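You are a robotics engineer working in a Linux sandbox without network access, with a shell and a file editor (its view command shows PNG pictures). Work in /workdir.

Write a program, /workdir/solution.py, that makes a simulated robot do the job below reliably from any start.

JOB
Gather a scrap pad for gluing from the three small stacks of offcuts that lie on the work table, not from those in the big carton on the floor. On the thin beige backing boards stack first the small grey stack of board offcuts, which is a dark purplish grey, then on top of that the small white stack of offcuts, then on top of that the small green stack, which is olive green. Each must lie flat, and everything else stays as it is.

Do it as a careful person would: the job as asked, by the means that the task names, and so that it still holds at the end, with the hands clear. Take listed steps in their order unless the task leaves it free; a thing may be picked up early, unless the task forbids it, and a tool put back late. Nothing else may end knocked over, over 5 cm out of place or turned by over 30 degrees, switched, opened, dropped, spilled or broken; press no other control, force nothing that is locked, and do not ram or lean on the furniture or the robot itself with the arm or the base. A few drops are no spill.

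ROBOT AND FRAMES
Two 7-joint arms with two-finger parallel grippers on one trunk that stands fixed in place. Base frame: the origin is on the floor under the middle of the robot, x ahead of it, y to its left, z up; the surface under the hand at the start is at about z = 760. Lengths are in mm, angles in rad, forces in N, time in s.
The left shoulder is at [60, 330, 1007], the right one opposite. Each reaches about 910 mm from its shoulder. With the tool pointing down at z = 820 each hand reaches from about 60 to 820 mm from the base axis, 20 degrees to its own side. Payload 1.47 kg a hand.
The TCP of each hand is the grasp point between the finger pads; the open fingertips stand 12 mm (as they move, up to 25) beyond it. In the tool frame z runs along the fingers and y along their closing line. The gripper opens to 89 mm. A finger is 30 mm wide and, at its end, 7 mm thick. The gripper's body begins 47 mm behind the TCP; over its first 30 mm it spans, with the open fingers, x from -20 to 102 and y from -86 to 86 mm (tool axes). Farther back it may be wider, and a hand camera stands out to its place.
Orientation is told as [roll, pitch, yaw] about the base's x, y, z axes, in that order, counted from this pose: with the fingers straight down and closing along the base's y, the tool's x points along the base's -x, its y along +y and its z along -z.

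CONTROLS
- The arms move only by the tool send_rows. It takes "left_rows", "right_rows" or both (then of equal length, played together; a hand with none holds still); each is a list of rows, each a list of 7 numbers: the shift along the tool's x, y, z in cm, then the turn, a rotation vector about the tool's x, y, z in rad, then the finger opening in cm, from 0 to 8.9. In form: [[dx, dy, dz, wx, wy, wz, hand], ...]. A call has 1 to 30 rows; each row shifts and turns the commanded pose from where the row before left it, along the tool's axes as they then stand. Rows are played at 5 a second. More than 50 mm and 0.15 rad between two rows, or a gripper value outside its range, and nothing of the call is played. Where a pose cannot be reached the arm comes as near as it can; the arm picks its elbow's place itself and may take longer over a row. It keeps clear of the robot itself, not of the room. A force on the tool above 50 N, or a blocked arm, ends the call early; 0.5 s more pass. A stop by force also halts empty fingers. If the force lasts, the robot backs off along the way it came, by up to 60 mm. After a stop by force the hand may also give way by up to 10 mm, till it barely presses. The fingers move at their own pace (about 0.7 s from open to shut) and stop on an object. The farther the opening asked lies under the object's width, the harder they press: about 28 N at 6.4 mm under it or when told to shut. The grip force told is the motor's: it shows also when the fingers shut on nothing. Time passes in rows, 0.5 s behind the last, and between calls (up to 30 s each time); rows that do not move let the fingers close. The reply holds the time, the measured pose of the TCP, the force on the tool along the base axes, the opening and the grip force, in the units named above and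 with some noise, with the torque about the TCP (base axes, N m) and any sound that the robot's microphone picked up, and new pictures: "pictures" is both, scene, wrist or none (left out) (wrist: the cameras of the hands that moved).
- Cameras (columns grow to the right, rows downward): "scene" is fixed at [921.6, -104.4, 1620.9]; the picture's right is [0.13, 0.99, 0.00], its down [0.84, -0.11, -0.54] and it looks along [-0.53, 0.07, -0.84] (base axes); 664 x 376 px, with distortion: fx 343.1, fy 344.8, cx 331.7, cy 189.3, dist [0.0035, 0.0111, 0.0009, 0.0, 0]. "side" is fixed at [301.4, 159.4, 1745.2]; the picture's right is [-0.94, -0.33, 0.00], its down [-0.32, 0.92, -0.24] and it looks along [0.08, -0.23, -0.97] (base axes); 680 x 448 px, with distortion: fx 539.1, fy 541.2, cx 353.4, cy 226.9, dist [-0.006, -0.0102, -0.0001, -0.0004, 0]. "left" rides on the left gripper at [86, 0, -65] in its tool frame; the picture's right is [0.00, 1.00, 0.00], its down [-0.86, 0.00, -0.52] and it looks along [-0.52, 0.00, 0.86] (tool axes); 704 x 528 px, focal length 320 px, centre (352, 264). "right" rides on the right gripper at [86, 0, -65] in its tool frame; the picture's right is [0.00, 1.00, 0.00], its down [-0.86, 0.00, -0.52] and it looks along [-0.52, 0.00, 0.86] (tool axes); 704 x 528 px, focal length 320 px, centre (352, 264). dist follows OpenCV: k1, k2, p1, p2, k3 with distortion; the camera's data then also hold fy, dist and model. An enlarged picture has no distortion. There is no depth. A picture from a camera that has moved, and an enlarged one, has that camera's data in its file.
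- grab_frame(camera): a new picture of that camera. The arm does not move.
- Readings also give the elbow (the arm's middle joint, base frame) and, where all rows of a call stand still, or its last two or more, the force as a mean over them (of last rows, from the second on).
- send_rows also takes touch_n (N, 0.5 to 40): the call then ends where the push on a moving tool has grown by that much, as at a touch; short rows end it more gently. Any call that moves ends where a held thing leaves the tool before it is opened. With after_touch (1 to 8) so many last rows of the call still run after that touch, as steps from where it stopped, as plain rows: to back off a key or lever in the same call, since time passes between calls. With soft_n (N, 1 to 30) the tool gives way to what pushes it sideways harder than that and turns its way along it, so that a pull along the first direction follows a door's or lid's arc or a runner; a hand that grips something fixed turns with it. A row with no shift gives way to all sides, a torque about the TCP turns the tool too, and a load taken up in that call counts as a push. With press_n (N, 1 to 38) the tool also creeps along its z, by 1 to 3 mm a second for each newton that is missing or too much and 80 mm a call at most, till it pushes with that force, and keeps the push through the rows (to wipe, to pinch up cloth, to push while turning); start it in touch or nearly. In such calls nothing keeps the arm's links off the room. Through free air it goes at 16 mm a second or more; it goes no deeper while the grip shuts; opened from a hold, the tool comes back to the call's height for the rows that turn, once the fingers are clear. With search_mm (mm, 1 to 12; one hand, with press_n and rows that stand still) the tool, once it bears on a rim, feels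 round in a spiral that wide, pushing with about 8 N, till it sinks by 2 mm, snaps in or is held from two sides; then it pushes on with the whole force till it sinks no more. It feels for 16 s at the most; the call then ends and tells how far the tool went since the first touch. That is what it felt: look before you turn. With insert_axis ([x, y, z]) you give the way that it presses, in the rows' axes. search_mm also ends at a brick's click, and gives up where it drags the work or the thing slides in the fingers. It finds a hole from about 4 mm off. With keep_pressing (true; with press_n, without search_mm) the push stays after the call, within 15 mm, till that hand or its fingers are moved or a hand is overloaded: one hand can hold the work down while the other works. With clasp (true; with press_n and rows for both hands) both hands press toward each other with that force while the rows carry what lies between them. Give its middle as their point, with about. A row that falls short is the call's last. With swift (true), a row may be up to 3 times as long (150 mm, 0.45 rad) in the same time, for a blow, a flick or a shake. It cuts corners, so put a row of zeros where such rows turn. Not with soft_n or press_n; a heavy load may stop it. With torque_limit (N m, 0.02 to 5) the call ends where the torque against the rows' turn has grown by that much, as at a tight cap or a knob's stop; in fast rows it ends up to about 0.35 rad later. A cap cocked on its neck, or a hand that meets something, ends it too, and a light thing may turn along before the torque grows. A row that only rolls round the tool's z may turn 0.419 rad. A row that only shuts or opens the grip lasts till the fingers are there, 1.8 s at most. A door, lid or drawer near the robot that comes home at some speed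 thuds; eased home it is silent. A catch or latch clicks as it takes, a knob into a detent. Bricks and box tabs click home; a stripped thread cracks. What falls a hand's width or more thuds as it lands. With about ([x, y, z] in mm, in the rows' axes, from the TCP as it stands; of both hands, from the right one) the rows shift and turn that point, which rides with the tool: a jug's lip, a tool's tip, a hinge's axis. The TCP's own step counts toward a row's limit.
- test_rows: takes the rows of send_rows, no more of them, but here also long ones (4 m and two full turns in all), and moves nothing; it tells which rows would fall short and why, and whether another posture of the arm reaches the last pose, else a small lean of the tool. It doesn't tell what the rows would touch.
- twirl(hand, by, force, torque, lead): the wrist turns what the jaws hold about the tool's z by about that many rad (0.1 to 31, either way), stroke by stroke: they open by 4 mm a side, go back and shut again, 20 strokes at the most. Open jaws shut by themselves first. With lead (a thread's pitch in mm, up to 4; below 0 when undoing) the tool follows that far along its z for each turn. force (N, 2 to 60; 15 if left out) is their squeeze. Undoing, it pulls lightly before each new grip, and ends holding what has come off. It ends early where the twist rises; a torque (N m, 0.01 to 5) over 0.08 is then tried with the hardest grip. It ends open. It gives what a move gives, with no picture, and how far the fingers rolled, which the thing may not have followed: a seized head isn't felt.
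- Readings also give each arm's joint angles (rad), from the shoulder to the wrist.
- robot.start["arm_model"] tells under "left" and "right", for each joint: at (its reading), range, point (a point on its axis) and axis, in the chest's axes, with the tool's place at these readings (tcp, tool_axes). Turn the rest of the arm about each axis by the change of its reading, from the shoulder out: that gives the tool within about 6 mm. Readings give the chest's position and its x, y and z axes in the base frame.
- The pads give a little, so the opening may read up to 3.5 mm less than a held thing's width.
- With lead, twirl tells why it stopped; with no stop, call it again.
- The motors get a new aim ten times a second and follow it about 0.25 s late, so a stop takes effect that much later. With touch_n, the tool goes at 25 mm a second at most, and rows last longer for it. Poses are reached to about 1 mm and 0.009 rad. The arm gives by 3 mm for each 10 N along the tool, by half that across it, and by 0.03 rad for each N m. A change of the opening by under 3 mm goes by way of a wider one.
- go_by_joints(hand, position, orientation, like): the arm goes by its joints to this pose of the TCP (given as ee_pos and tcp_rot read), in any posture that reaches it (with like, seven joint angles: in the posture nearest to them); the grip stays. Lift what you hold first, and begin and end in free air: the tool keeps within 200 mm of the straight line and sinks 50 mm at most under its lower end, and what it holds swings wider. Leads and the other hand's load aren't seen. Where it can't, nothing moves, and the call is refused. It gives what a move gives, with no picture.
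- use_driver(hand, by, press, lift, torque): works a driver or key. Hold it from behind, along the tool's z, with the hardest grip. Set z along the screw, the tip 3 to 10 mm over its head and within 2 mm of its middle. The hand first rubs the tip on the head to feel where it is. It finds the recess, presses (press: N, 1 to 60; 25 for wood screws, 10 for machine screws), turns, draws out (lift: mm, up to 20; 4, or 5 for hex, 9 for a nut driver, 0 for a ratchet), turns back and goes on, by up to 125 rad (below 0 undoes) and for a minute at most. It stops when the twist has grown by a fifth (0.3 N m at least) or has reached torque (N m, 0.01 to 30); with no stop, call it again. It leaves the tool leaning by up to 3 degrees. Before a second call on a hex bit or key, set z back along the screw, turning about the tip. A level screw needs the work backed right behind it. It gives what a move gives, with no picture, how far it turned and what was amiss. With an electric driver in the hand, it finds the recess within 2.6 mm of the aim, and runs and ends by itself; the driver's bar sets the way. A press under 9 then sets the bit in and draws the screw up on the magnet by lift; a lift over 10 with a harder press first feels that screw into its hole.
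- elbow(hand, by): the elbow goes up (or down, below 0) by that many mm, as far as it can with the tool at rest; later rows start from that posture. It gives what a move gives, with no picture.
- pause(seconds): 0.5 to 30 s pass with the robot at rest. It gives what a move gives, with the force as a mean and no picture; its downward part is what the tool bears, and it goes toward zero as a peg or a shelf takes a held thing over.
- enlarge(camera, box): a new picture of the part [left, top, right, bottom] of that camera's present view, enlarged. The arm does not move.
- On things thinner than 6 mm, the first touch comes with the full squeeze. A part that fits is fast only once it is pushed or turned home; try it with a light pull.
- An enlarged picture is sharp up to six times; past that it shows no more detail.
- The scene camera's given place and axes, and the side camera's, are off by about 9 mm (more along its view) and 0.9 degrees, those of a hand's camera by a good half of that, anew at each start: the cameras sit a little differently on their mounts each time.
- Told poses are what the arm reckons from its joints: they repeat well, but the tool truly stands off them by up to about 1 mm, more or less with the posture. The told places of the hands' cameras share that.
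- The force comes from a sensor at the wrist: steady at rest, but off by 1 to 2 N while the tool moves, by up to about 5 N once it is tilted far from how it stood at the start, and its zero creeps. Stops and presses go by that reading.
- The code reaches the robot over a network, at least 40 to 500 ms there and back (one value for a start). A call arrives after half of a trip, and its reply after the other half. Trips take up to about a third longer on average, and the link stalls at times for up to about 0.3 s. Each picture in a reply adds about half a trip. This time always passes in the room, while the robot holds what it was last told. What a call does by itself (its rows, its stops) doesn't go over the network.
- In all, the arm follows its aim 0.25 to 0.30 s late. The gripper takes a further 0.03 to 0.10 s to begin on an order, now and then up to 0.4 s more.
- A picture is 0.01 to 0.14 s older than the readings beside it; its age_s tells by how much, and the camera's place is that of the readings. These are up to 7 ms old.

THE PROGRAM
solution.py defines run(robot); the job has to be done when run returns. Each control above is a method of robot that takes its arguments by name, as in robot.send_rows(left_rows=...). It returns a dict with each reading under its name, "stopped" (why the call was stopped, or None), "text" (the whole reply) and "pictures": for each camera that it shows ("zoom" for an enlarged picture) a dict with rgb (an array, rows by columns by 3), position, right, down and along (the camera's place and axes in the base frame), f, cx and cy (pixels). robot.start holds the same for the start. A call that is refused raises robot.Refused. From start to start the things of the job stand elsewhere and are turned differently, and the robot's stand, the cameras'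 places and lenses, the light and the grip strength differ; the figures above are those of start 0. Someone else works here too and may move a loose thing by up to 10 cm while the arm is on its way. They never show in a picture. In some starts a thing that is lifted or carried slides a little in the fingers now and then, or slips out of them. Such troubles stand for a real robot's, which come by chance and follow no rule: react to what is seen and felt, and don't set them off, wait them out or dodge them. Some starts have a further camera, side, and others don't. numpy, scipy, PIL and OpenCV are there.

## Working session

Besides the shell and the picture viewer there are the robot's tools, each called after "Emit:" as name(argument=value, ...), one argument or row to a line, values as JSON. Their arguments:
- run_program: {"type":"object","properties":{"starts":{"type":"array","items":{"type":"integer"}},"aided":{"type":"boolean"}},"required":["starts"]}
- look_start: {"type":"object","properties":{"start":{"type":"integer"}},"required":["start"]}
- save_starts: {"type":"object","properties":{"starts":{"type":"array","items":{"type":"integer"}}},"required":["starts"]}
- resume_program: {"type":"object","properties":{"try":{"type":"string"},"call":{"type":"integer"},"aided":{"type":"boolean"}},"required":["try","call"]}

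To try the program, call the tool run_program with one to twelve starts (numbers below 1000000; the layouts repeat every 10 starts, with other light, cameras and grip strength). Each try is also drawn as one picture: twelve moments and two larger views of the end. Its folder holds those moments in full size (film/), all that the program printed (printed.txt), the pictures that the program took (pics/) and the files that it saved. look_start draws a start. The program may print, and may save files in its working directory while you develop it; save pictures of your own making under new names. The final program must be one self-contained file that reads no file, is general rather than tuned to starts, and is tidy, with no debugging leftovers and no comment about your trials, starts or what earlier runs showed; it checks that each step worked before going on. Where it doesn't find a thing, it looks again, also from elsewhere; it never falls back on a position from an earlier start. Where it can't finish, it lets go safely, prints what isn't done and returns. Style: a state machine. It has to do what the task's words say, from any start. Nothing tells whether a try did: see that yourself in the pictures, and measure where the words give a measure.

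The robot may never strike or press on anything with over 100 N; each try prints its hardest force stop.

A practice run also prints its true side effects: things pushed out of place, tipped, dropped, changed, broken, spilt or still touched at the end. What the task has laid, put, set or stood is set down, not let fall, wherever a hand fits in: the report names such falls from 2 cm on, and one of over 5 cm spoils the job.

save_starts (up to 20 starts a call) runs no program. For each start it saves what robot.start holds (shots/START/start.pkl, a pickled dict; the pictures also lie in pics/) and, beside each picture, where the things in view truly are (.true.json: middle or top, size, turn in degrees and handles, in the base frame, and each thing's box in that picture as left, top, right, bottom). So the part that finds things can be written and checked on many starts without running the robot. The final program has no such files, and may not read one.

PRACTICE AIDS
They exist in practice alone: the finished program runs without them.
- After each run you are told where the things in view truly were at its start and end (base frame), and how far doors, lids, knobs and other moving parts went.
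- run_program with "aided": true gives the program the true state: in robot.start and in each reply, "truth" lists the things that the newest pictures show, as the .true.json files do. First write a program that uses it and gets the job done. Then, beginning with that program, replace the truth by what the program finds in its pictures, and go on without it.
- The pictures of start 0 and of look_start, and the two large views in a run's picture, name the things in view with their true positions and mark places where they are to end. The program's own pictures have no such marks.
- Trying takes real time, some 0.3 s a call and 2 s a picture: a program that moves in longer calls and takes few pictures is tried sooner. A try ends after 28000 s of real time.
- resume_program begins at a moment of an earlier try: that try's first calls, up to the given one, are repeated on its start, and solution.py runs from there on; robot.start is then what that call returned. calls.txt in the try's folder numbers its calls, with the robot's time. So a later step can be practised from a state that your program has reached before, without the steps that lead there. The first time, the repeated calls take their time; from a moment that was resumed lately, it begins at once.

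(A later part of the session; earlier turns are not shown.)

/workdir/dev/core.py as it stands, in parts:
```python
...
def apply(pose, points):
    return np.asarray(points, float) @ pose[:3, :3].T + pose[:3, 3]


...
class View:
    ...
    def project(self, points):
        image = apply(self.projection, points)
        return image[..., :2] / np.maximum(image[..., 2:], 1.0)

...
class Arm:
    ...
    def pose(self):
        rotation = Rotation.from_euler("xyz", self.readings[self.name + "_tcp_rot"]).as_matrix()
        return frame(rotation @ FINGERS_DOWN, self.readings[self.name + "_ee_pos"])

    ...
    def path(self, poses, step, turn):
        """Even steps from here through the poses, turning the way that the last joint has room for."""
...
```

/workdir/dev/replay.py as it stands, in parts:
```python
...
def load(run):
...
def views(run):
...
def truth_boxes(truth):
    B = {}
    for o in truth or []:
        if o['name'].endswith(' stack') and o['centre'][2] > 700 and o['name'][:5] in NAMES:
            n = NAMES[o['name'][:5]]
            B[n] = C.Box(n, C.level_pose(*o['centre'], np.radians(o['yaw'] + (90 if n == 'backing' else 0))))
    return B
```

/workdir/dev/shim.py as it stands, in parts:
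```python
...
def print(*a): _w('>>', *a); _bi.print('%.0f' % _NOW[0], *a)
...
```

```bash
cd /workdir; cat > dev/show.py <<'EOF'
import sys,re
run,a,b=sys.argv[1],float(sys.argv[2]),float(sys.argv[3])
last=None; tour=0
for l in open(f'/workdir/runs/{run}/log.txt'):
    l=l.rstrip()
    try: t=float(l[:6])
    except: print(l); continue
    if not a<=t<=b: continue
    if ' truth ' in l:
        x=l.split('truth')[1]; x=re.sub(r"\.0\b|'|\[|\]|,","",x)
        if x==last: continue
        last=x; l=l.split('truth')[0]+'truth'+x
    if ' rows ' in l:
        if len(sys.argv)>4 and 'stopped' not in l: continue
        l=re.sub(r' J \[.*?\]','',l) ; l=l.replace('the force on the tool changed by as much as was asked','TOUCH'); l=re.sub(r'; the commanded pose.*','',l)
    print(l[:200].replace('  ',' '))
EOF
python3 dev/show.py 005_start30 40 160 | grep -v "rows r.*10[56][0-9]\.[0-9]\] w 88"
```

```text
 40.4 #19 rows r 15 T [446.8, -209.9, 817.4] w 84.0 0.1 F [0.3, 0.1, -0.2]
 40.4 #20 truth (grey 456 -208 771 15 0) (backi 665 -176 765 -99 0) (white 335 111 773 -179 0) (green 417 -7 771 0 0)
 40.4 #20  fit 1 grey(455.9 -209.0 771.0 y14.7 t0.0) [1. 1. 1. 1.] moved [ 0.4 -2.2 0. ]
 40.4 #20 == approach -> State.GRASP 15.7s
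 41.8 #21 rows r 3 [448.7, -210.8, 812.5] w 84.0 0.0 F [0.1, 0.0, -0.5]
 44.6 #22 rows r 11 T [448.1, -210.7, 787.4] w 84.0 0.0 F [0.5, 0.0, -0.6]
 44.6 #23  fit 1 grey(455.8 -209.0 771.0 y15.2 t0.0) [nan 1. 1. 1.] moved [-0.1 0.  0. ]
 46.5 #24 rows r 1 [448.1, -211.0, 787.5] w 70.0 23.0 F [0.6, -0.3, -0.5]
 47.5 #25 rows r 2 [448.1, -211.0, 787.5] w 70.0 22.9 F [0.1, -0.1, 0.1]
 47.5 #26 truth (grey 456 -209 771 15 0) (backi 665 -176 765 -99 0) (white 335 111 773 -179 0) (green 417 -7 771 0 0)
 47.5 #26  fit 1 G grey(455.5 -208.9 771.9 y14.6 t1.0) [nan 1. 1. 1.] moved [-0.2 0.  0.9]
 47.5 #26 == grasp -> State.CARRY 12.6s
 50.9 #27 rows r 13 [621.3, -169.4, 829.0] w 0.0 18.8 F [0.2, 0.2, -0.4] stopped in row 13 (right hand): the held thing left the tool
 50.9 #27 >> The grey stack slipped out of the fingers.
 50.9 #27 == carry -> State.SURVEY 5.8s
 52.5 #28 rows r 5 [620.7, -169.5, 959.6] w 0.0 18.9 F [-0.1, 0.3, -0.1]
 53.9 #29 rows r 1 [620.7, -169.5, 959.5] w 88.8 0.0 F [0.0, 0.3, -0.2]
 54.9 #30 rows r 2 [620.7, -169.5, 959.5] w 88.8 0.1 F [0.1, 0.3, -0.3]
 60.7 #32 truth (grey 564 -184 781 0 8) (backi 665 -176 765 -99 0) (white 335 111 773 -179 0) (green 417 -7 771 0 0)
 75.6 #42 == survey -> State.PLAN 43.5s
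 75.6 #42   backing(664.1 -174.9 765.0 y170.8 t0.0) green(415.7 -6.1 771.0 y89.4 t0.0) white(332.9 110.1 773.0 y1.5 t0.0) grey(562.5 -183.0 779.7 y0.6 t8.3)
 75.6 #43 test every row is in reach
 75.6 #43 == make_plan -> State.APPROACH 6.4s
 75.6 #43   plan right cost 0.0 lean 20 shift 0 grey(562.5 -183.0 779.7 y0.6 t8.3) grey(664.1 -174.9 781.0 y-9.2 t0.0) stretch 343 475
 83.8 #44 rows r 1 [479.5, -149.9, 1059.8] w 83.5 0.1 F [0.1, 0.5, 0.1]
 84.8 #45 rows r 2 [479.5, -149.9, 1059.8] w 83.5 0.1 F [0.0, 0.4, 0.1]
 88.0 #46 rows r 13 [559.8, -182.6, 885.5] w 83.5 0.0 F [0.5, 0.1, -0.5]
 88.0 #47  fit 1 grey(564.2 -183.2 780.0 y1.5 t8.3) [1. 1. 1. 1.] moved [ 1.7 -0.3 0. ]
 91.5 #48 rows r 14 T [562.1, -182.9, 825.2] w 83.5 0.1 F [0.0, 0.4, -0.5]
 91.5 #49 truth (grey 468 -167 771 -8 0) (backi 665 -176 765 -99 0) (white 335 111 773 -179 0) (green 417 -7 771 0 0)
 91.5 #49  fit 1 grey(557.6 -170.1 778.9 y-0.3 t8.3) [0.22 0.2 0.96 0.61] moved [-6.3 13.3 -0. ]
 91.5 #49  fit 1 grey(472.2 -167.6 780.0 y173.2 t0.0) [ 1. nan 1. 1.] moved [13.4 3.5 -0. ]
 91.5 #49  fit 1 grey(506.7 -171.5 780.0 y168.4 t0.0) [0.94 nan 0.8 0.62] moved [-3.3 1.7 -0. ]
 91.5 #49  fit 1 grey(472.3 -167.6 780.0 y173.1 t0.0) [ 1. nan 1. 1.] moved [-0.7 8.8 -0. ]
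 91.5 #49  fit 1 grey(472.1 -168.3 780.0 y-6.2 t0.0) [nan 1. 1. 1.] moved [-1.9 6.7 -0. ]
 91.5 #49 >> The grey stack is not where it was.
 91.5 #49 == approach -> State.PLAN 14.0s
 91.5 #50 test every row is in reach
 91.5 #50 == make_plan -> State.APPROACH 1.2s
 91.5 #50   plan right cost 0.3 lean 20 shift 8 grey(564.2 -183.2 780.0 y1.5 t8.3) grey(664.1 -174.9 781.0 y-9.2 t0.0) stretch 352 482
 93.8 #51 rows r 4 [562.0, -182.9, 899.8] w 83.5 0.0 F [0.2, 0.6, -0.3]
 95.0 #52 rows r 3 [569.9, -182.9, 886.9] w 83.5 0.1 F [0.0, 0.2, -0.2]
 95.0 #53  fit 1 grey(563.1 -171.3 779.8 y2.3 t8.3) [0.23 0.11 0.74 0.58] moved [-0.8 12. -0. ]
 95.0 #53  fit 1 grey(471.9 -167.6 780.0 y173.1 t0.0) [ 1. nan 1. 1.] moved [12.2 0.3 0. ]
 95.0 #53  fit 1 grey(504.7 -171.9 780.0 y172.6 t0.0) [1.  nan 0.92 0.9 ] moved [-4.8 0.3 -0. ]
 95.0 #53  fit 1 grey(472.0 -167.7 780.0 y173.0 t0.0) [ 1. nan 1. 1.] moved [-2.1 0.4 0. ]
 95.0 #53  fit 1 grey(528.1 -168.7 780.0 y-179.4 t0.0) [ nan 0.2 0.65 0.98] moved [ 0.2 -4.3 0. ]
 95.0 #53 >> The grey stack is not where it was.
 95.0 #53 == approach -> State.SURVEY 5.2s
 96.8 #54 rows r 4 [570.3, -183.2, 960.2] w 83.5 0.1 F [0.3, 0.2, -0.1]
 97.8 #55 rows r 1 [570.3, -183.2, 960.2] w 88.8 0.0 F [0.0, 0.0, -0.4]
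 98.8 #56 rows r 2 [570.3, -183.2, 960.1] w 88.8 0.2 F [0.1, 0.1, -0.5]
 119.5 #68 == survey -> State.PLAN 44.4s
 119.5 #68   backing(664.1 -175.1 765.0 y-8.9 t0.0) green(415.5 -6.3 771.0 y89.6 t0.0) white(332.6 110.2 773.0 y1.8 t0.0) grey(466.6 -166.1 771.0 y172.9 t0.0)
 119.5 #69 test every row is in reach
 119.5 #69 == make_plan -> State.APPROACH 7.0s
 119.5 #69   plan right cost 0.0 lean 20 shift 0 grey(466.6 -166.1 771.0 y-7.1 t0.0) grey(664.1 -175.1 781.0 y-8.9 t0.0) stretch 294 475
 127.9 #70 rows r 1 [479.5, -149.9, 1060.4] w 83.5 0.0 F [-0.1, 0.4, 0.4]
 128.9 #71 rows r 2 [479.5, -149.9, 1060.4] w 83.5 0.1 F [-0.1, 0.3, 0.4]
 131.7 #72 rows r 11 [467.5, -165.1, 880.3] w 83.5 0.0 F [-0.2, 0.4, -0.6]
 131.7 #73  fit 1 grey(467.3 -166.2 771.0 y-6.4 t0.0) [1. 1. 1. 1.] moved [ 0.7 -0.1 0. ]
 135.4 #74 rows r 15 T [467.0, -166.5, 816.8] w 83.5 0.2 F [0.0, 0.4, -0.3]
 135.4 #75  fit 1 grey(467.5 -166.6 771.0 y-6.3 t0.0) [1. 1. 1. 1.] moved [ 0.2 -0.3 0. ]
 135.4 #75 == approach -> State.GRASP 13.8s
 136.8 #76 rows r 3 [466.8, -166.3, 812.7] w 83.5 0.1 F [-0.2, 0.5, 0.1]
 139.6 #77 rows r 11 T [467.8, -166.4, 787.1] w 83.5 0.0 F [-0.2, 0.1, -0.2]
 139.6 #78  fit 1 grey(467.3 -167.5 771.0 y-7.6 t0.0) [nan 1. 1. 1.] moved [-0.1 -0.9 0. ]
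 141.2 #79 rows r 1 [467.9, -166.4, 787.2] w 70.3 22.9 F [-0.3, 0.0, -0.3]
 142.2 #80 rows r 2 [467.9, -166.4, 787.2] w 70.3 22.9 F [-0.3, 0.1, -0.3]
 142.2 #81 truth (grey 468 -167 771 -7 0) (backi 665 -176 765 -99 0) (white 335 111 773 -179 0) (green 417 -7 771 0 0)
 142.2 #81  fit 1 G grey(467.7 -166.6 771.3 y-6.6 t2.2) [nan 1. 1. 1.] moved [ 0.3 -0.2 0.3]
 142.2 #81 == grasp -> State.CARRY 10.2s
 145.4 #82 rows r 12 [629.9, -170.6, 828.9] w 70.3 22.6 F [-0.2, 0.5, -1.4]
 145.4 #83 truth (grey 630 -171 813 -10 0) (backi 665 -176 765 -99 0) (white 335 111 773 -179 0) (green 417 -7 771 0 0)
 145.4 #83  fit 1 G grey(632.1 -171.1 813.3 y-9.7 t2.9) [nan 1. 1. 1.] moved [2.5 0.1 0.2]
 145.4 #83  fit 1 G grey(601.6 -166.2 812.1 y-9.3 t2.7) [ nan 0.29 nan nan] moved [-16.4 -0.  0.1]
 145.4 #83  fit 1 G grey(629.9 -170.8 813.3 y-9.8 t3.3) [nan 1. 1. 1.] moved [-11.7  0.1  0.3]
 145.4 #83  fit 1 G grey(598.1 -165.5 811.8 y-10.2 t1.8) [ nan 0.33 nan nan] moved [-8. 0. -0.]
 145.4 #83  fit 1 G grey(671.7 -179.0 815.3 y-10.6 t10.6) [0.56 0.98 0.98 0.92] moved [18.9 -1.1 0.7]
 145.4 #83  fit 1 backing(665.0 -176.0 765.0 y-8.3 t0.0) [nan 1. 1. 1.] moved [ 1. -0.8 0. ]
 145.4 #83 == carry -> State.SET_DOWN 6.2s
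 147.3 #84 rows r 6 [664.3, -175.1, 829.4] w 70.3 22.6 F [-0.1, 0.3, -1.8]
 147.3 #85 truth (grey 665 -175 813 -10 0) (backi 665 -176 765 -99 0) (white 335 111 773 -179 0) (green 417 -7 771 0 0)
 147.3 #85  fit 1 G grey(667.0 -175.8 813.7 y-9.5 t2.7) [nan 1. 1. 1.] moved [ 2.9 -0.  0.1]
 147.3 #85  fit 1 G grey(634.4 -170.4 812.2 y-9.3 t1.5) [nan 0.3 nan nan] moved [-18.2 -0.  -0. ]
 147.3 #85  fit 1 G grey(680.3 -178.1 815.9 y-9.4 t0.4) [0.96 1.  1.  1. ] moved [ 4.5 -0.1 1.7]
 147.3 #85  fit 1 G grey(634.0 -170.3 812.1 y-9.5 t0.8) [nan 0.3 nan nan] moved [-6.5 -0. -0.1]
 147.3 #85  fit 1 G grey(680.2 -178.1 816.1 y-9.4 t0.8) [0.98 1.  1.  1. ] moved [-7.6 -0.2 1.9]
 149.5 #86 rows r 7 T [664.7, -175.3, 804.8] w 70.3 23.0 F [0.0, 0.1, -1.5]
 152.1 #87 rows r 14 T [665.2, -175.3, 797.0] w 70.3 22.7 F [0.2, 0.5, 0.2] stopped in row 10 (right hand): TOUCH
 152.1 #88 truth (grey 665 -176 781 -10 0) (backi 665 -176 765 -99 0) (white 335 111 773 -179 0) (green 417 -7 771 0 0)
 152.1 #88  fit 1 backing(665.0 -177.0 765.0 y-8.1 t0.0) [nan 1. 1. 1.] moved [ 1.2 -1.7 0. ]
 153.2 #89 rows r 1 [665.2, -175.3, 797.0] w 83.5 0.0 F [0.2, 0.5, -0.2]
 154.2 #90 rows r 2 [665.2, -175.3, 797.0] w 83.5 0.0 F [0.1, 0.4, -0.1]
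 154.2 #90 == set_down -> State.INSPECT 15.7s
 155.6 #91 rows r 4 [664.0, -175.0, 867.2] w 83.5 0.0 F [0.1, 0.5, -0.3]
 157.2 #92 rows r 5 [608.5, -154.6, 969.8] w 83.5 0.1 F [-0.1, 0.5, 0.1]
```

```bash
cd /workdir; python3 dev/show.py 005_start32 20 330 x | cut -c1-150 | grep -v "test every"
```

```text
 21.8 #13 truth (grey 446 -62 771 -35 0) (backi 874 -69 765 107 0) (white 341 108 773 -5 0) (green 490 146 771 -87 0)
 21.8 #13 == survey -> State.PLAN 46.7s
 21.8 #13   backing(873.7 -69.3 765.0 y17.2 t0.0) green(491.0 145.5 771.0 y2.4 t0.0) white(342.0 106.2 773.0 y174.6 t0.0) grey(446.0 -61.3 771.0 y145.
 21.8 #14 == make_plan -> State.APPROACH 9.8s
 21.8 #14   plan right cost 2.3 lean 55 shift -8 grey(446.0 -61.3 771.0 y-34.1 t0.0) grey(873.7 -69.3 781.0 y17.2 t0.0) stretch 372 614
 38.7 #18  fit 1 grey(445.8 -60.7 771.0 y-33.4 t0.0) [nan 1. 1. 1.] moved [-0.6 0.4 0. ]
 38.7 #18  fit 1 grey(480.7 -84.2 771.0 y145.1 t0.0) [0.05 0.37 0.81 0.8 ] moved [-1.6 -2.4 0. ]
 38.7 #18  fit 1 grey(480.7 -84.2 771.0 y145.1 t0.0) [0.05 0.38 0.81 0.8 ] moved [-15.6  1.1  0. ]
 38.7 #18  fit 1 grey(421.7 -46.2 771.0 y148.9 t0.0) [0.14 nan 1.  1. ] moved [-0. 4. 0.]
 38.7 #18  fit 1 grey(409.5 -37.3 771.0 y148.0 t0.0) [0.16 nan 1.  1. ] moved [ 1.3 -1.2 0. ]
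 38.7 #18 >> The grey stack is not where it was.
 38.7 #18 == approach -> State.SURVEY 11.5s
 69.0 #34 == survey -> State.PLAN 46.4s
 69.0 #34   backing(875.4 -69.6 765.0 y17.1 t0.0) green(491.9 146.1 771.0 y2.6 t0.0) white(342.4 106.9 773.0 y-5.1 t0.0) grey(446.6 -61.0 771.0 y145.7
 69.0 #35 == make_plan -> State.APPROACH 6.5s
 69.0 #35   plan right cost 2.7 lean 55 shift 0 grey(446.6 -61.0 771.0 y-34.3 t0.0) grey(875.4 -69.6 781.0 y17.1 t0.0) stretch 372 624
 82.9 #39  fit 1 grey(447.2 -60.4 771.0 y-34.5 t0.0) [nan 1. 1. 1.] moved [0.2 0.9 0. ]
 82.9 #39  fit 1 grey(487.2 -89.4 771.0 y143.2 t0.0) [0.04 0.4 0.81 0.81] moved [-3.5 -2.4 0. ]
 82.9 #39  fit 1 grey(429.0 -49.8 771.0 y148.3 t0.0) [0.2 nan 1. 1. ] moved [-0.  3.5 0. ]
 82.9 #39  fit 1 grey(407.3 -37.7 771.0 y150.5 t0.0) [0.16 nan 1.  1. ] moved [ 9.3 -1.1 0. ]
 82.9 #39  fit 1 grey(490.9 -86.7 771.0 y153.0 t0.0) [0.04 0.45 0.85 0.62] moved [-18.7 -0.2  0. ]
 82.9 #39 >> The grey stack is not where it was.
 82.9 #39 == approach -> State.SURVEY 7.8s
 113.0 #55 == survey -> State.PLAN 47.8s
 113.0 #55   backing(875.2 -69.9 765.0 y17.1 t0.0) green(492.4 146.2 771.0 y2.3 t0.0) white(342.7 107.0 773.0 y-5.4 t0.0) grey(446.6 -61.0 771.0 y145.
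 113.0 #56 == make_plan -> State.APPROACH 5.7s
 113.0 #56   plan right cost 3.9 lean 55 shift -8 grey(446.6 -61.0 771.0 y145.7 t0.0) grey(875.2 -69.9 781.0 y17.1 t0.0) stretch 519 616
 131.3 #61  fit 1 grey(445.2 -62.5 771.0 y146.1 t0.0) [nan 1. 1. 1.] moved [0.3 2. 0. ]
 131.3 #61  fit 1 grey(479.2 -84.8 771.0 y147.6 t0.0) [ nan 0.04 1.  1. ] moved [-0. -0.3 0. ]
 131.3 #61  fit 1 grey(475.7 -82.5 771.0 y147.4 t0.0) [ nan 0.09 1.  1. ] moved [ 0.2 12.7 0. ]
 131.3 #61  fit 1 grey(515.5 -105.7 771.0 y150.2 t0.0) [ nan 0.09 1.  1. ] moved [-0.5 4.9 0. ]
 131.3 #61  fit 1 grey(488.1 -89.8 771.0 y148.8 t0.0) [ nan 0.06 1.  1. ] moved [ 0.1 11.8 0. ]
 131.3 #61 >> The grey stack is not where it was.
 131.3 #61 == approach -> State.SURVEY 16.1s
 156.1 #76 == survey -> State.PLAN 42.1s
 156.1 #76   backing(875.3 -70.0 765.0 y17.1 t0.0) green(492.3 146.1 771.0 y2.4 t0.0) white(342.4 106.7 773.0 y174.7 t0.0) grey(446.5 -61.2 771.0 y145
 156.1 #77 == make_plan -> State.APPROACH 6.0s
 156.1 #77   plan right cost 4.0 lean 48 shift -24 grey(446.5 -61.2 771.0 y-34.3 t0.0) grey(875.3 -70.0 781.0 y17.1 t0.0) stretch 369 606
 168.6 #81  fit 1 grey(446.5 -60.7 771.0 y-33.8 t0.0) [1. 1. 1. 1.] moved [-0.3 0.3 0. ]
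 172.8 #83  fit 1 grey(446.3 -60.5 771.0 y-35.3 t0.0) [1. 1. 1. 1.] moved [-0.3 0.  0. ]
 172.8 #83 == approach -> State.GRASP 12.5s
 177.6 #86  fit 1 grey(446.4 -60.0 771.0 y-36.3 t0.0) [nan 1. 1. 1.] moved [-0.2 0.6 0. ]
 180.8 #89 truth (grey 447 -62 771 -35 0) (backi 874 -69 765 107 0) (white 341 108 773 -5 0) (green 490 146 771 -87 0)
 180.8 #89  fit 1 G grey(443.4 -58.8 772.1 y-35.2 t4.9) [nan 1. 1. 1.] moved [-3.2 -0.1 1.1]
 180.8 #89 == grasp -> State.CARRY 11.3s
 186.4 #91 truth (grey 842 -79 813 17 1) (backi 874 -69 765 107 0) (white 341 108 773 -5 0) (green 490 146 771 -87 0)
 186.4 #91  fit 1 G grey(837.7 -81.8 814.6 y17.0 t6.6) [nan 1. 1. 1.] moved [-1.2 -0.3 0.7]
 186.4 #91  fit 1 G grey(838.5 -81.6 814.6 y17.0 t5.8) [nan 1. 1. 1.] moved [11.5 -0.3 0.6]
 186.4 #91  fit 1 G grey(838.0 -81.7 814.2 y16.9 t6.7) [nan 1. 1. 1.] moved [-12.9 -0.3  0.2]
 186.4 #91  fit 1 G grey(812.5 -89.5 811.8 y16.8 t7.9) [ nan 0.27 1.  1. ] moved [-3.8 -0.3 0.3]
 186.4 #91  fit 1 G grey(851.9 -77.3 818.3 y16.9 t3.3) [1. 1. 1. 1.] moved [-10.1 -0.2  2.9]
 186.4 #91  fit 1 backing(875.1 -69.1 765.0 y16.7 t0.0) [nan 1. 1. 1.] moved [0.1 0.9 0. ]
 186.4 #91 == carry -> State.SET_DOWN 10.2s
 188.8 #93 truth (grey 876 -69 813 17 0) (backi 874 -69 765 107 0) (white 341 108 773 -5 0) (green 490 146 771 -87 0)
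 188.8 #93  fit 1 G grey(871.6 -71.7 814.3 y16.9 t5.5) [nan 1. 1. 1.] moved [-0.8 -0.4 0.6]
 188.8 #93  fit 1 G grey(871.7 -71.7 814.3 y17.0 t5.6) [nan 1. 1. 1.] moved [11.3 -0.4 0.6]
 188.8 #93  fit 1 G grey(871.9 -71.6 813.9 y16.8 t6.1) [nan 1. 1. 1.] moved [-12.5 -0.4  0.2]
 188.8 #93  fit 1 G grey(846.0 -79.6 811.5 y16.7 t7.0) [ nan 0.24 1.  1. ] moved [-3.7 -0.4 0.2]
 188.8 #93  fit 1 G grey(871.3 -71.9 816.1 y16.8 t3.7) [nan 1. 1. 1.] moved [-25.  -0.4  2.4]
 194.0 #95 rows r 14 T [853.2, -76.7, 799.2] w 70.0 28.2 F [0.0, -1.6, 0.3] stopped in row 10 (right hand): TOUCH
 194.0 #96 truth (grey 877 -69 781 17 0) (backi 874 -69 765 107 0) (white 341 108 773 -5 0) (green 490 146 771 -87 0)
 194.0 #96  fit 1 backing(875.3 -71.4 765.0 y17.4 t0.0) [ nan 0.85 1.  nan] moved [-0.4 -1.4 -0. ]
 196.8 #98 == set_down -> State.INSPECT 17.7s
 204.8 #103  fit 2 grey(875.6 -68.8 781.0 y18.1 t0.0) [1. 1. 1. 1.] moved [-0.1 1.1 0. ]
 204.8 #103  fit 2 backing(874.9 -69.9 765.0 y17.3 t0.0) [1. 1. 1. 1.] moved [-0.4 0.2 0. ]
 204.8 #103 == inspect -> State.PLAN 12.0s
 204.8 #103   backing(875.3 -70.0 765.0 y17.1 t0.0) green(492.3 146.1 771.0 y2.4 t0.0) white(342.4 106.7 773.0 y174.7 t0.0) grey(875.6 -68.8 781.0 y18
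 204.8 #103 >> The grey stack lies on the pad.
 204.8 #103 == make_plan -> State.PLAN 0.0s
 204.8 #104 test right hand would fall short: row 3, 4, 5, 6 (row 3: joint 1 at its end (1 is at the shoulder); short by 48.0 mm and 0.087 rad; anothe
 204.8 #105 test right hand would fall short: row 3, 4, 5, 6 (row 3: joint 1 at its end (1 is at the shoulder); short by 38.0 mm and 0.07 rad; another
 204.8 #106 test right hand would fall short: row 3, 4, 5, 6 (row 3: joint 1 at its end (1 is at the shoulder); short by 45.0 mm and 0.087 rad; anothe
 204.8 #107 test right hand would fall short: row 3, 4, 5, 6 (row 3: joint 1 at its end (1 is at the shoulder); short by 35.0 mm and 0.07 rad; another
 204.8 #108 test right hand would fall short: row 3, 4, 5 (row 3: joint 1 at its end (1 is at the shoulder); short by 25.0 mm and 0.052 rad; another p
 204.8 #109 test right hand would fall short: row 3, 4, 5, 8, 9 (row 3: joint 1 at its end (1 is at the shoulder); short by 22.0 mm and 0.035 rad; ano
 204.8 #110 test right hand would fall short: row 3, 4, 5, 6 (row 3: joint 1 at its end (1 is at the shoulder); short by 41.0 mm and 0.07 rad; another
 204.8 #111 test right hand would fall short: row 3, 4, 5, 6 (row 3: joint 1 at its end (1 is at the shoulder); short by 41.0 mm and 0.087 rad; anothe
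 204.8 #112 test right hand would fall short: row 3, 4, 5, 6 (row 3: joint 1 at its end (1 is at the shoulder); short by 32.0 mm and 0.07 rad; another
 204.8 #113 test right hand would fall short: row 3, 4, 5, 6 (row 3: joint 1 at its end (1 is at the shoulder); short by 29.0 mm and 0.052 rad; anothe
 204.8 #114 test right hand would fall short: row 3, 4, 5, 6 (row 3: joint 1 at its end (1 is at the shoulder); short by 52.0 mm and 0.105 rad; anothe
 204.8 #115 test right hand would fall short: row 5, 6, 7 (row 5: joint 1 at its end (1 is at the shoulder); short by 15.0 mm and 0.07 rad; another po
 204.8 #116 test right hand would fall short: row 5, 6 (row 5: joint 1 at its end (1 is at the shoulder); short by 6.0 mm and 0.017 rad; another postu
 204.8 #117 test right hand would fall short: row 5, 6, 7 (row 5: joint 1 at its end (1 is at the shoulder); short by 11.0 mm and 0.035 rad; another p
 204.8 #118 test right hand would fall short: row 6 (row 6: joint 1 at its end (1 is at the shoulder); short by 33.0 mm and 0.0 rad; another posture o
 204.8 #119 test right hand would fall short: row 3, 4, 5, 6 (row 3: joint 1 at its end (1 is at the shoulder); short by 38.0 mm and 0.087 rad; anothe
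 204.8 #120 test right hand would fall short: row 5, 6, 7 (row 5: joint 1 at its end (1 is at the shoulder); short by 10.0 mm and 0.035 rad; another p
 204.8 #121 test right hand would fall short: row 3, 4, 5, 6, 8, 9 (row 3: joint 1 at its end (1 is at the shoulder); short by 29.0 mm and 0.052 rad; 
 204.8 #122 == make_plan -> State.APPROACH 18.8s
 204.8 #122   plan right cost 4.9 lean 40 shift -8 white(342.4 106.7 773.0 y174.7 t0.0) white(875.6 -68.8 805.0 y18.1 t0.0) stretch 547 633
 215.5 #124  fit 1 white(341.3 107.7 773.0 y175.0 t0.0) [1. 1. 1. 1.] moved [ 1.2 -0.8 0. ]
 219.7 #126 truth (grey 877 -69 781 17 0) (backi 874 -69 765 107 0) (white 388 45 773 -6 0) (green 490 146 771 -87 0)
 219.7 #126  fit 1 white(349.0 120.9 773.0 y-172.7 t0.0) [0.29 0.89 0.18 0.83] moved [ -6.5 -13.8  0. ]
 219.7 #126  fit 1 white(340.9 140.5 773.0 y89.3 t0.0) [0.71 0.54 0.07 1. ] moved [-11.5  2.5  0. ]
 219.7 #126  fit 1 white(336.0 147.5 773.0 y73.4 t0.0) [0.62 0.62 0.15 0.53] moved [-10.4 -9.8 -0. ]
 219.7 #126  fit 1 white(341.1 175.3 773.0 y89.4 t0.0) [0.06 1.  0.37 0.96] moved [9.2 4.2 0. ]
 219.7 #126  fit 1 white(340.8 140.6 773.0 y89.2 t0.0) [0.68 0.52 0.07 1. ] moved [6. 7.3 0. ]
 219.7 #126 >> The white stack is not where it was.
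 219.7 #126 == approach -> State.PLAN 13.9s
 219.7 #127 test right hand would fall short: row 6, 7, 8, 9 (row 6: joint 1 at its end (1 is at the shoulder); short by 6.0 mm and 0.314 rad; another
 219.7 #128 test right hand would fall short: row 6, 7, 8, 9 (row 6: joint 1 at its end (1 is at the shoulder); short by 5.0 mm and 0.244 rad; another
 219.7 #129 test right hand would fall short: row 6, 7, 8, 9 (row 6: joint 1 at its end (1 is at the shoulder); short by 5.0 mm and 0.279 rad; another
 219.7 #130 test right hand would fall short: row 6, 7, 8, 9 (row 6: joint 1 at its end (1 is at the shoulder); short by 4.0 mm and 0.227 rad; another
 219.7 #131 test right hand would fall short: row 6, 7, 8 (row 6: joint 1 at its end (1 is at the shoulder); short by 3.0 mm and 0.175 rad; another po
 219.7 #132 test right hand would fall short: row 6, 7, 8, 11, 12 (row 6: joint 1 at its end (1 is at the shoulder); short by 3.0 mm and 0.14 rad; ano
 219.7 #133 test right hand would fall short: row 6, 7, 8, 9 (row 6: joint 1 at its end (1 is at the shoulder); short by 5.0 mm and 0.279 rad; another
 219.7 #134 test right hand would fall short: row 6, 7, 8, 9 (row 6: joint 1 at its end (1 is at the shoulder); short by 6.0 mm and 0.244 rad; another
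 219.7 #135 test right hand would fall short: row 6, 7, 8, 9 (row 6: joint 1 at its end (1 is at the shoulder); short by 4.0 mm and 0.209 rad; another
 219.7 #136 test right hand would fall short: row 6, 7, 8, 9 (row 6: joint 1 at its end (1 is at the shoulder); short by 4.0 mm and 0.192 rad; another
 219.7 #137 test right hand would fall short: row 6, 7, 8, 9 (row 6: joint 1 at its end (1 is at the shoulder); short by 6.0 mm and 0.314 rad; another
 219.7 #138 test right hand would fall short: row 1, 2, 3 (row 1: joint 1 at its end (1 is at the shoulder); short by 50.0 mm and 0.209 rad; another p
 219.7 #139 test right hand would fall short: row 1, 2, 3 (row 1: joint 1 at its end (1 is at the shoulder); short by 38.0 mm and 0.087 rad; another p
 219.7 #140 test right hand would fall short: row 6, 7, 8, 9 (row 6: joint 1 at its end (1 is at the shoulder); short by 4.0 mm and 0.244 rad; another
 219.7 #141 test right hand would fall short: row 6, 7, 8, 9, 11, 12 (row 6: joint 1 at its end (1 is at the shoulder); short by 4.0 mm and 0.175 rad;
 219.7 #142 test right hand would fall short: row 8, 9 (row 8: joint 1 at its end (1 is at the shoulder); short by 7.0 mm and 0.035 rad; another postu
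 219.7 #143 test right hand would fall short: row 1, 2, 3 (row 1: joint 1 at its end (1 is at the shoulder); short by 49.0 mm and 0.192 rad; another p
 219.7 #144 test right hand would fall short: row 1, 2, 3 (row 1: joint 1 at its end (1 is at the shoulder); short by 22.0 mm and 0.052 rad; another p
 219.7 #145 test right hand would fall short: row 6, 7, 8, 11, 12 (row 6: joint 1 at its end (1 is at the shoulder); short by 3.0 mm and 0.14 rad; ano
 219.7 #146 test right hand would fall short: row 6, 7, 8, 9 (row 6: joint 1 at its end (1 is at the shoulder); short by 5.0 mm and 0.209 rad; another
 219.7 #147 test right hand would fall short: row 6, 7, 8, 9 (row 6: joint 1 at its end (1 is at the shoulder); short by 6.0 mm and 0.279 rad; another
 219.7 #148 test right hand would fall short: row 1, 2, 3 (row 1: joint 1 at its end (1 is at the shoulder); short by 42.0 mm and 0.087 rad; another p
 219.7 #149 test right hand would fall short: row 1, 2, 3 (row 1: joint 1 at its end (1 is at the shoulder); short by 38.0 mm and 0.0 rad; another pos
 219.7 #150 test right hand would fall short: row 1, 2, 3 (row 1: joint 1 at its end (1 is at the shoulder); short by 55.0 mm and 0.227 rad; another p
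 219.7 #151 test right hand would fall short: row 6, 7, 8, 9 (row 6: joint 1 at its end (1 is at the shoulder); short by 7.0 mm and 0.349 rad; another
 219.7 #152 test right hand would fall short: row 7 (row 7: joint 1 at its end (1 is at the shoulder); short by 33.0 mm and 0.0 rad; another posture o
 219.7 #153 == make_plan -> State.APPROACH 16.7s
 219.7 #153   plan right cost 0.3 lean 20 shift 8 white(341.3 107.7 773.0 y-5.0 t0.0) white(500.0 0.0 773.0 y36.9 t0.0) stretch 414 402
 234.9 #156  fit 1 white(311.3 120.1 773.0 y-0.9 t0.0) [1.  0.09 0.5 0.21] moved [-31.  9.8 -0. ]
 234.9 #156  fit 1 white(400.7 135.2 773.0 y92.7 t0.0) [1.  0.17 1.  0.08] moved [-4.8 0.5 -0. ]
 234.9 #156  fit 1 white(389.1 44.3 773.0 y175.6 t0.0) [1.  0.87 1.  0.81] moved [-0.1 -0.3 -0. ]
 234.9 #156  fit 1 white(368.0 48.3 773.0 y171.0 t0.0) [0.18 1.  1.  0.8 ] moved [ 3. -0.1 -0. ]
 234.9 #156  fit 1 white(371.6 117.9 773.0 y174.1 t0.0) [0.26 1.  0.06 0.84] moved [2.8 8.3 0. ]
 234.9 #156 >> The white stack is not where it was.
 234.9 #156 == approach -> State.PLAN 10.7s
 234.9 #157 == make_plan -> State.APPROACH 1.1s
 234.9 #157   plan right cost 2.2 lean 55 shift -8 white(389.1 44.3 773.0 y-4.4 t0.0) white(875.6 -68.8 805.0 y18.1 t0.0) stretch 343 612
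 239.7 #160  fit 1 white(390.3 45.1 773.0 y-5.6 t0.0) [1.  0.93 1.  1. ] moved [1.1 0.9 0. ]
 243.9 #162  fit 1 white(390.9 44.1 773.0 y-5.9 t0.0) [ nan 0.79 1.  1. ] moved [ 0.8 -0.9 -0. ]
 243.9 #162  fit 1 white(390.9 44.1 773.0 y174.1 t0.0) [0.8 nan 1. 1. ] moved [14.8 2.9 0. ]
 243.9 #162  fit 1 white(411.3 42.0 773.0 y173.8 t0.0) [0.12 0.8 0.86 0.88] moved [ 8.5 2.2 -0. ]
 243.9 #162  fit 1 white(391.2 44.1 773.0 y174.2 t0.0) [0.79 nan 1.  1. ] moved [16.5 -7.9 0. ]
 243.9 #162  fit 1 white(390.8 44.2 773.0 y174.1 t0.0) [0.79 nan 1.  1. ] moved [0.8 3. 0. ]
 243.9 #162 >> The white stack is not where it was.
 243.9 #162 == approach -> State.PLAN 10.8s
 243.9 #163 == make_plan -> State.APPROACH 1.3s
 243.9 #163   plan right cost 2.4 lean 55 shift 0 white(390.3 45.1 773.0 y-5.6 t0.0) white(875.6 -68.8 805.0 y18.1 t0.0) stretch 350 620
 247.9 #166  fit 1 white(391.1 44.1 773.0 y-5.8 t0.0) [1. 0.9 1. 1. ] moved [ 1. -1. 0.]
 252.1 #168  fit 1 white(391.9 44.3 773.0 y-5.9 t0.0) [ nan 0.93 1.  1. ] moved [ 0.8 0.3 -0. ]
 252.1 #168  fit 1 white(407.8 42.7 773.0 y174.0 t0.0) [0.12 1.  0.99 0.97] moved [ 7.  2.3 -0. ]
 252.1 #168  fit 1 white(392.0 44.3 773.0 y174.0 t0.0) [0.92 nan 1.  1. ] moved [-1.1 1.6 -0. ]
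 252.1 #168  fit 1 white(421.6 41.3 773.0 y174.3 t0.0) [0.04 0.63 0.83 0.81] moved [ 7.2 1.7 -0. ]
 252.1 #168  fit 1 white(400.2 63.6 773.0 y88.6 t0.0) [1.  nan 0.41 0.46] moved [-2.4 -1.3 -0. ]
 252.1 #168 >> The white stack is not where it was.
 252.1 #168 == approach -> State.PLAN 10.9s
 252.1 #169 == make_plan -> State.APPROACH 1.1s
 252.1 #169   plan right cost 3.2 lean 55 shift 8 white(391.1 44.1 773.0 y-5.8 t0.0) white(875.6 -68.8 805.0 y18.1 t0.0) stretch 352 628
 256.1 #172  fit 1 white(392.3 44.5 773.0 y-5.6 t0.0) [nan 1. 1. 1.] moved [1.1 0.5 0. ]
 256.1 #172  fit 1 white(429.7 40.7 773.0 y174.2 t0.0) [0.04 0.44 0.82 0.7 ] moved [1.1 1.5 0. ]
 256.1 #172  fit 1 white(392.2 44.4 773.0 y174.4 t0.0) [ 1. nan 1. 1.] moved [-1.3 1.5 0. ]
 256.1 #172  fit 1 white(413.8 62.3 773.0 y84.0 t0.0) [1.  nan 0.73 0.27] moved [5.6 9.4 0. ]
 256.1 #172  fit 1 white(409.7 22.7 773.0 y84.5 t0.0) [ nan 1.  0.74 0.35] moved [-1.6 3.1 0. ]
 256.1 #172 >> The white stack is not where it was.
 256.1 #172 == approach -> State.SURVEY 4.5s
 284.7 #187 == survey -> State.PLAN 40.2s
 284.7 #187   backing(875.0 -70.2 765.0 y17.0 t0.0) green(492.3 146.0 771.0 y2.2 t0.0) white(389.8 43.8 773.0 y173.9 t0.0) grey(875.0 -69.7 781.0 y17.
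 284.7 #188 == make_plan -> State.APPROACH 3.3s
 284.7 #188   plan right cost 2.5 lean 48 shift -16 white(389.8 43.8 773.0 y-6.1 t0.0) white(875.0 -69.7 805.0 y17.3 t0.0) stretch 346 610
 294.7 #192  fit 1 white(389.4 44.8 773.0 y-5.8 t0.0) [1.  0.68 1.  1. ] moved [-0.5 1.  0. ]
 298.8 #194  fit 1 white(390.3 44.6 773.0 y-5.7 t0.0) [1. 1. 1. 1.] moved [ 0.9 -0.1 0. ]
 298.8 #194 == approach -> State.GRASP 11.9s
 303.6 #197  fit 1 white(391.5 43.8 773.0 y-4.9 t0.0) [ nan 0.96 1.  1. ] moved [ 1.3 -0.6 -0. ]
 306.9 #200  fit 1 G white(391.8 44.2 772.8 y-5.7 t0.1) [nan 1. 1. 1.] moved [ 0.3 -0.4 -0.2]
 306.9 #200 == grasp -> State.CARRY 12.3s
 313.2 #202 truth (grey 877 -69 781 17 0) (backi 874 -69 765 107 0) (white 838 -80 818 17 0) (green 490 146 771 -87 0)
 313.2 #202  fit 1 G white(842.1 -80.5 818.1 y17.6 t0.3) [nan 1. 1. 1.] moved [-0.  0.2 -0. ]
 313.2 #202  fit 1 G white(841.9 -80.5 818.2 y17.6 t0.1) [nan 1. 1. 1.] moved [11.8 0.3 0. ]
 313.2 #202  fit 1 G white(842.2 -80.4 819.0 y17.6 t1.7) [nan 1. 1. 1.] moved [-11.9  0.3  0.9]
 313.2 #202  fit 1 G white(841.8 -80.4 818.0 y17.5 t0.1) [nan 1. 1. 1.] moved [23.8 0.4 -0.1]
 313.2 #202  fit 1 G white(868.9 -72.2 817.8 y18.3 t15.4) [0.73 1.  1.  0.67] moved [ 4.1 0.1 -0.2]
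 313.2 #202  fit 1 backing(864.4 -72.9 765.0 y17.2 t0.0) [nan 1. 1. 1.] moved [-11.  0.6  0. ]
 313.2 #202 >> The pad is not where it was.
 313.2 #202 == carry -> State.PUT_BACK 10.5s
 319.4 #204 truth (grey 877 -69 781 17 0) (backi 874 -69 765 107 0) (white 387 45 814 -6 0) (green 490 146 771 -87 0)
 319.4 #204  fit 1 G white(388.6 45.8 815.6 y-4.9 t6.2) [nan 1. 1. 1.] moved [-2.6 0.8 1.2]
 319.4 #204  fit 1 G white(388.7 45.8 815.6 y-4.9 t6.4) [nan 1. 1. 1.] moved [9.4 0.8 1.2]
 319.4 #204  fit 1 G white(388.4 45.7 814.6 y-4.9 t6.8) [nan 1. 1. 0.5] moved [-14.8  0.6  0.2]
 319.4 #204  fit 1 G white(388.7 45.9 815.6 y-5.1 t6.3) [nan 1. 1. 1.] moved [21.4 0.8 1.2]
 319.4 #204  fit 1 G white(408.6 44.4 816.4 y-5.1 t12.1) [1.  0.07 0.76 1. ] moved [-6.5 1.4 1.9]
 319.4 #204 >> The white stack slid in the fingers.
 324.2 #206 rows r 14 T [376.4, 45.8, 794.3] w 70.0 28.1 F [0.0, -0.9, -1.4] stopped in row 5 (right hand): TOUCH
 326.5 #208 == put_back -> State.SURVEY 19.9s
```

```bash
cd /workdir; cat >> dev/replay.py <<'EOF'
import cv2
from PIL import Image
def draw(v, boxes=(), label=''):
    im = v.rgb.copy()
    for b, col in boxes:
        c = np.array([[x, y, z] for z in (1, -1) for x, y in ((1, 1), (1, -1), (-1, -1), (-1, 1))]) * b.half
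        p = (v.project(C.apply(b.pose, c)) * 8).astype(np.int32)
        cv2.polylines(im, [p[:4]], True, col, 1, cv2.LINE_AA, 3)
    cv2.putText(im, label, (5, 20), 0, 0.7, (255, 0, 0), 2)
    return im
def sheet(ims, cols=2, scale=1.0, out='/tmp/a.png'):
    ims = list(ims) + [np.zeros_like(ims[0])] * (-len(ims) % cols)
    im = np.vstack([np.hstack(ims[i:i + cols]) for i in range(0, len(ims), cols)])
    Image.fromarray(cv2.resize(im, None, fx=scale, fy=scale, interpolation=cv2.INTER_AREA)).save(out)
EOF
python3 - <<'EOF'
import sys; sys.path.insert(0,'/workdir/dev')
from replay import *
V=views('005_start32')
sheet([draw(V[i],[(truth_boxes(V[i].truth)['backing'],(255,0,0))],str(i)) for i in (18,91,96,200,202,204)],3,0.75)
start,log,_=load('005_start32')
for h in ('left','right'):
    m=start['arm_model'][h]
    for k,v in m.items(): print(h,k,np.round(v,2).tolist())
print(log[103][2]['text'])
EOF
```

```text
left at [0.64, -0.42, -0.27, 2.14, -0.11, 1.41, -2.73]
left range [[-3.05, 3.05], [-2.02, 2.06], [-3.05, 3.05], [-0.05, 3.16], [-3.05, 3.05], [-1.66, 3.11], [-3.05, 3.05]]
left point [[60.0, 330.0, 0.0], [60.0, 330.0, 0.0], [-35.8, 401.4, 267.6], [9.7, 385.2, 288.2], [335.0, 254.4, 308.7], [335.0, 254.4, 308.7], [405.0, 224.4, 211.9]]
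left axis [[0.0, 0.0, -1.0], [0.6, 0.8, 0.0], [0.33, -0.24, -0.91], [0.38, 0.92, -0.11], [-0.91, 0.39, 0.16], [0.4, 0.92, 0.0], [-0.0, -0.0, 1.0]]Traceback (most recent call last):
  File "<stdin>", line 8, in <module>
    return _wrapfunc(a, 'round', decimals=decimals, out=out)
    return _wrapit(obj, method, *args, **kwds)
    result = getattr(arr, method)(*args, **kwds)
numpy._core._exceptions._UFuncOutputCastingError: Cannot cast ufunc 'multiply' output from dtype('float64') to dtype('bool') with casting rule 'same_kind'
```

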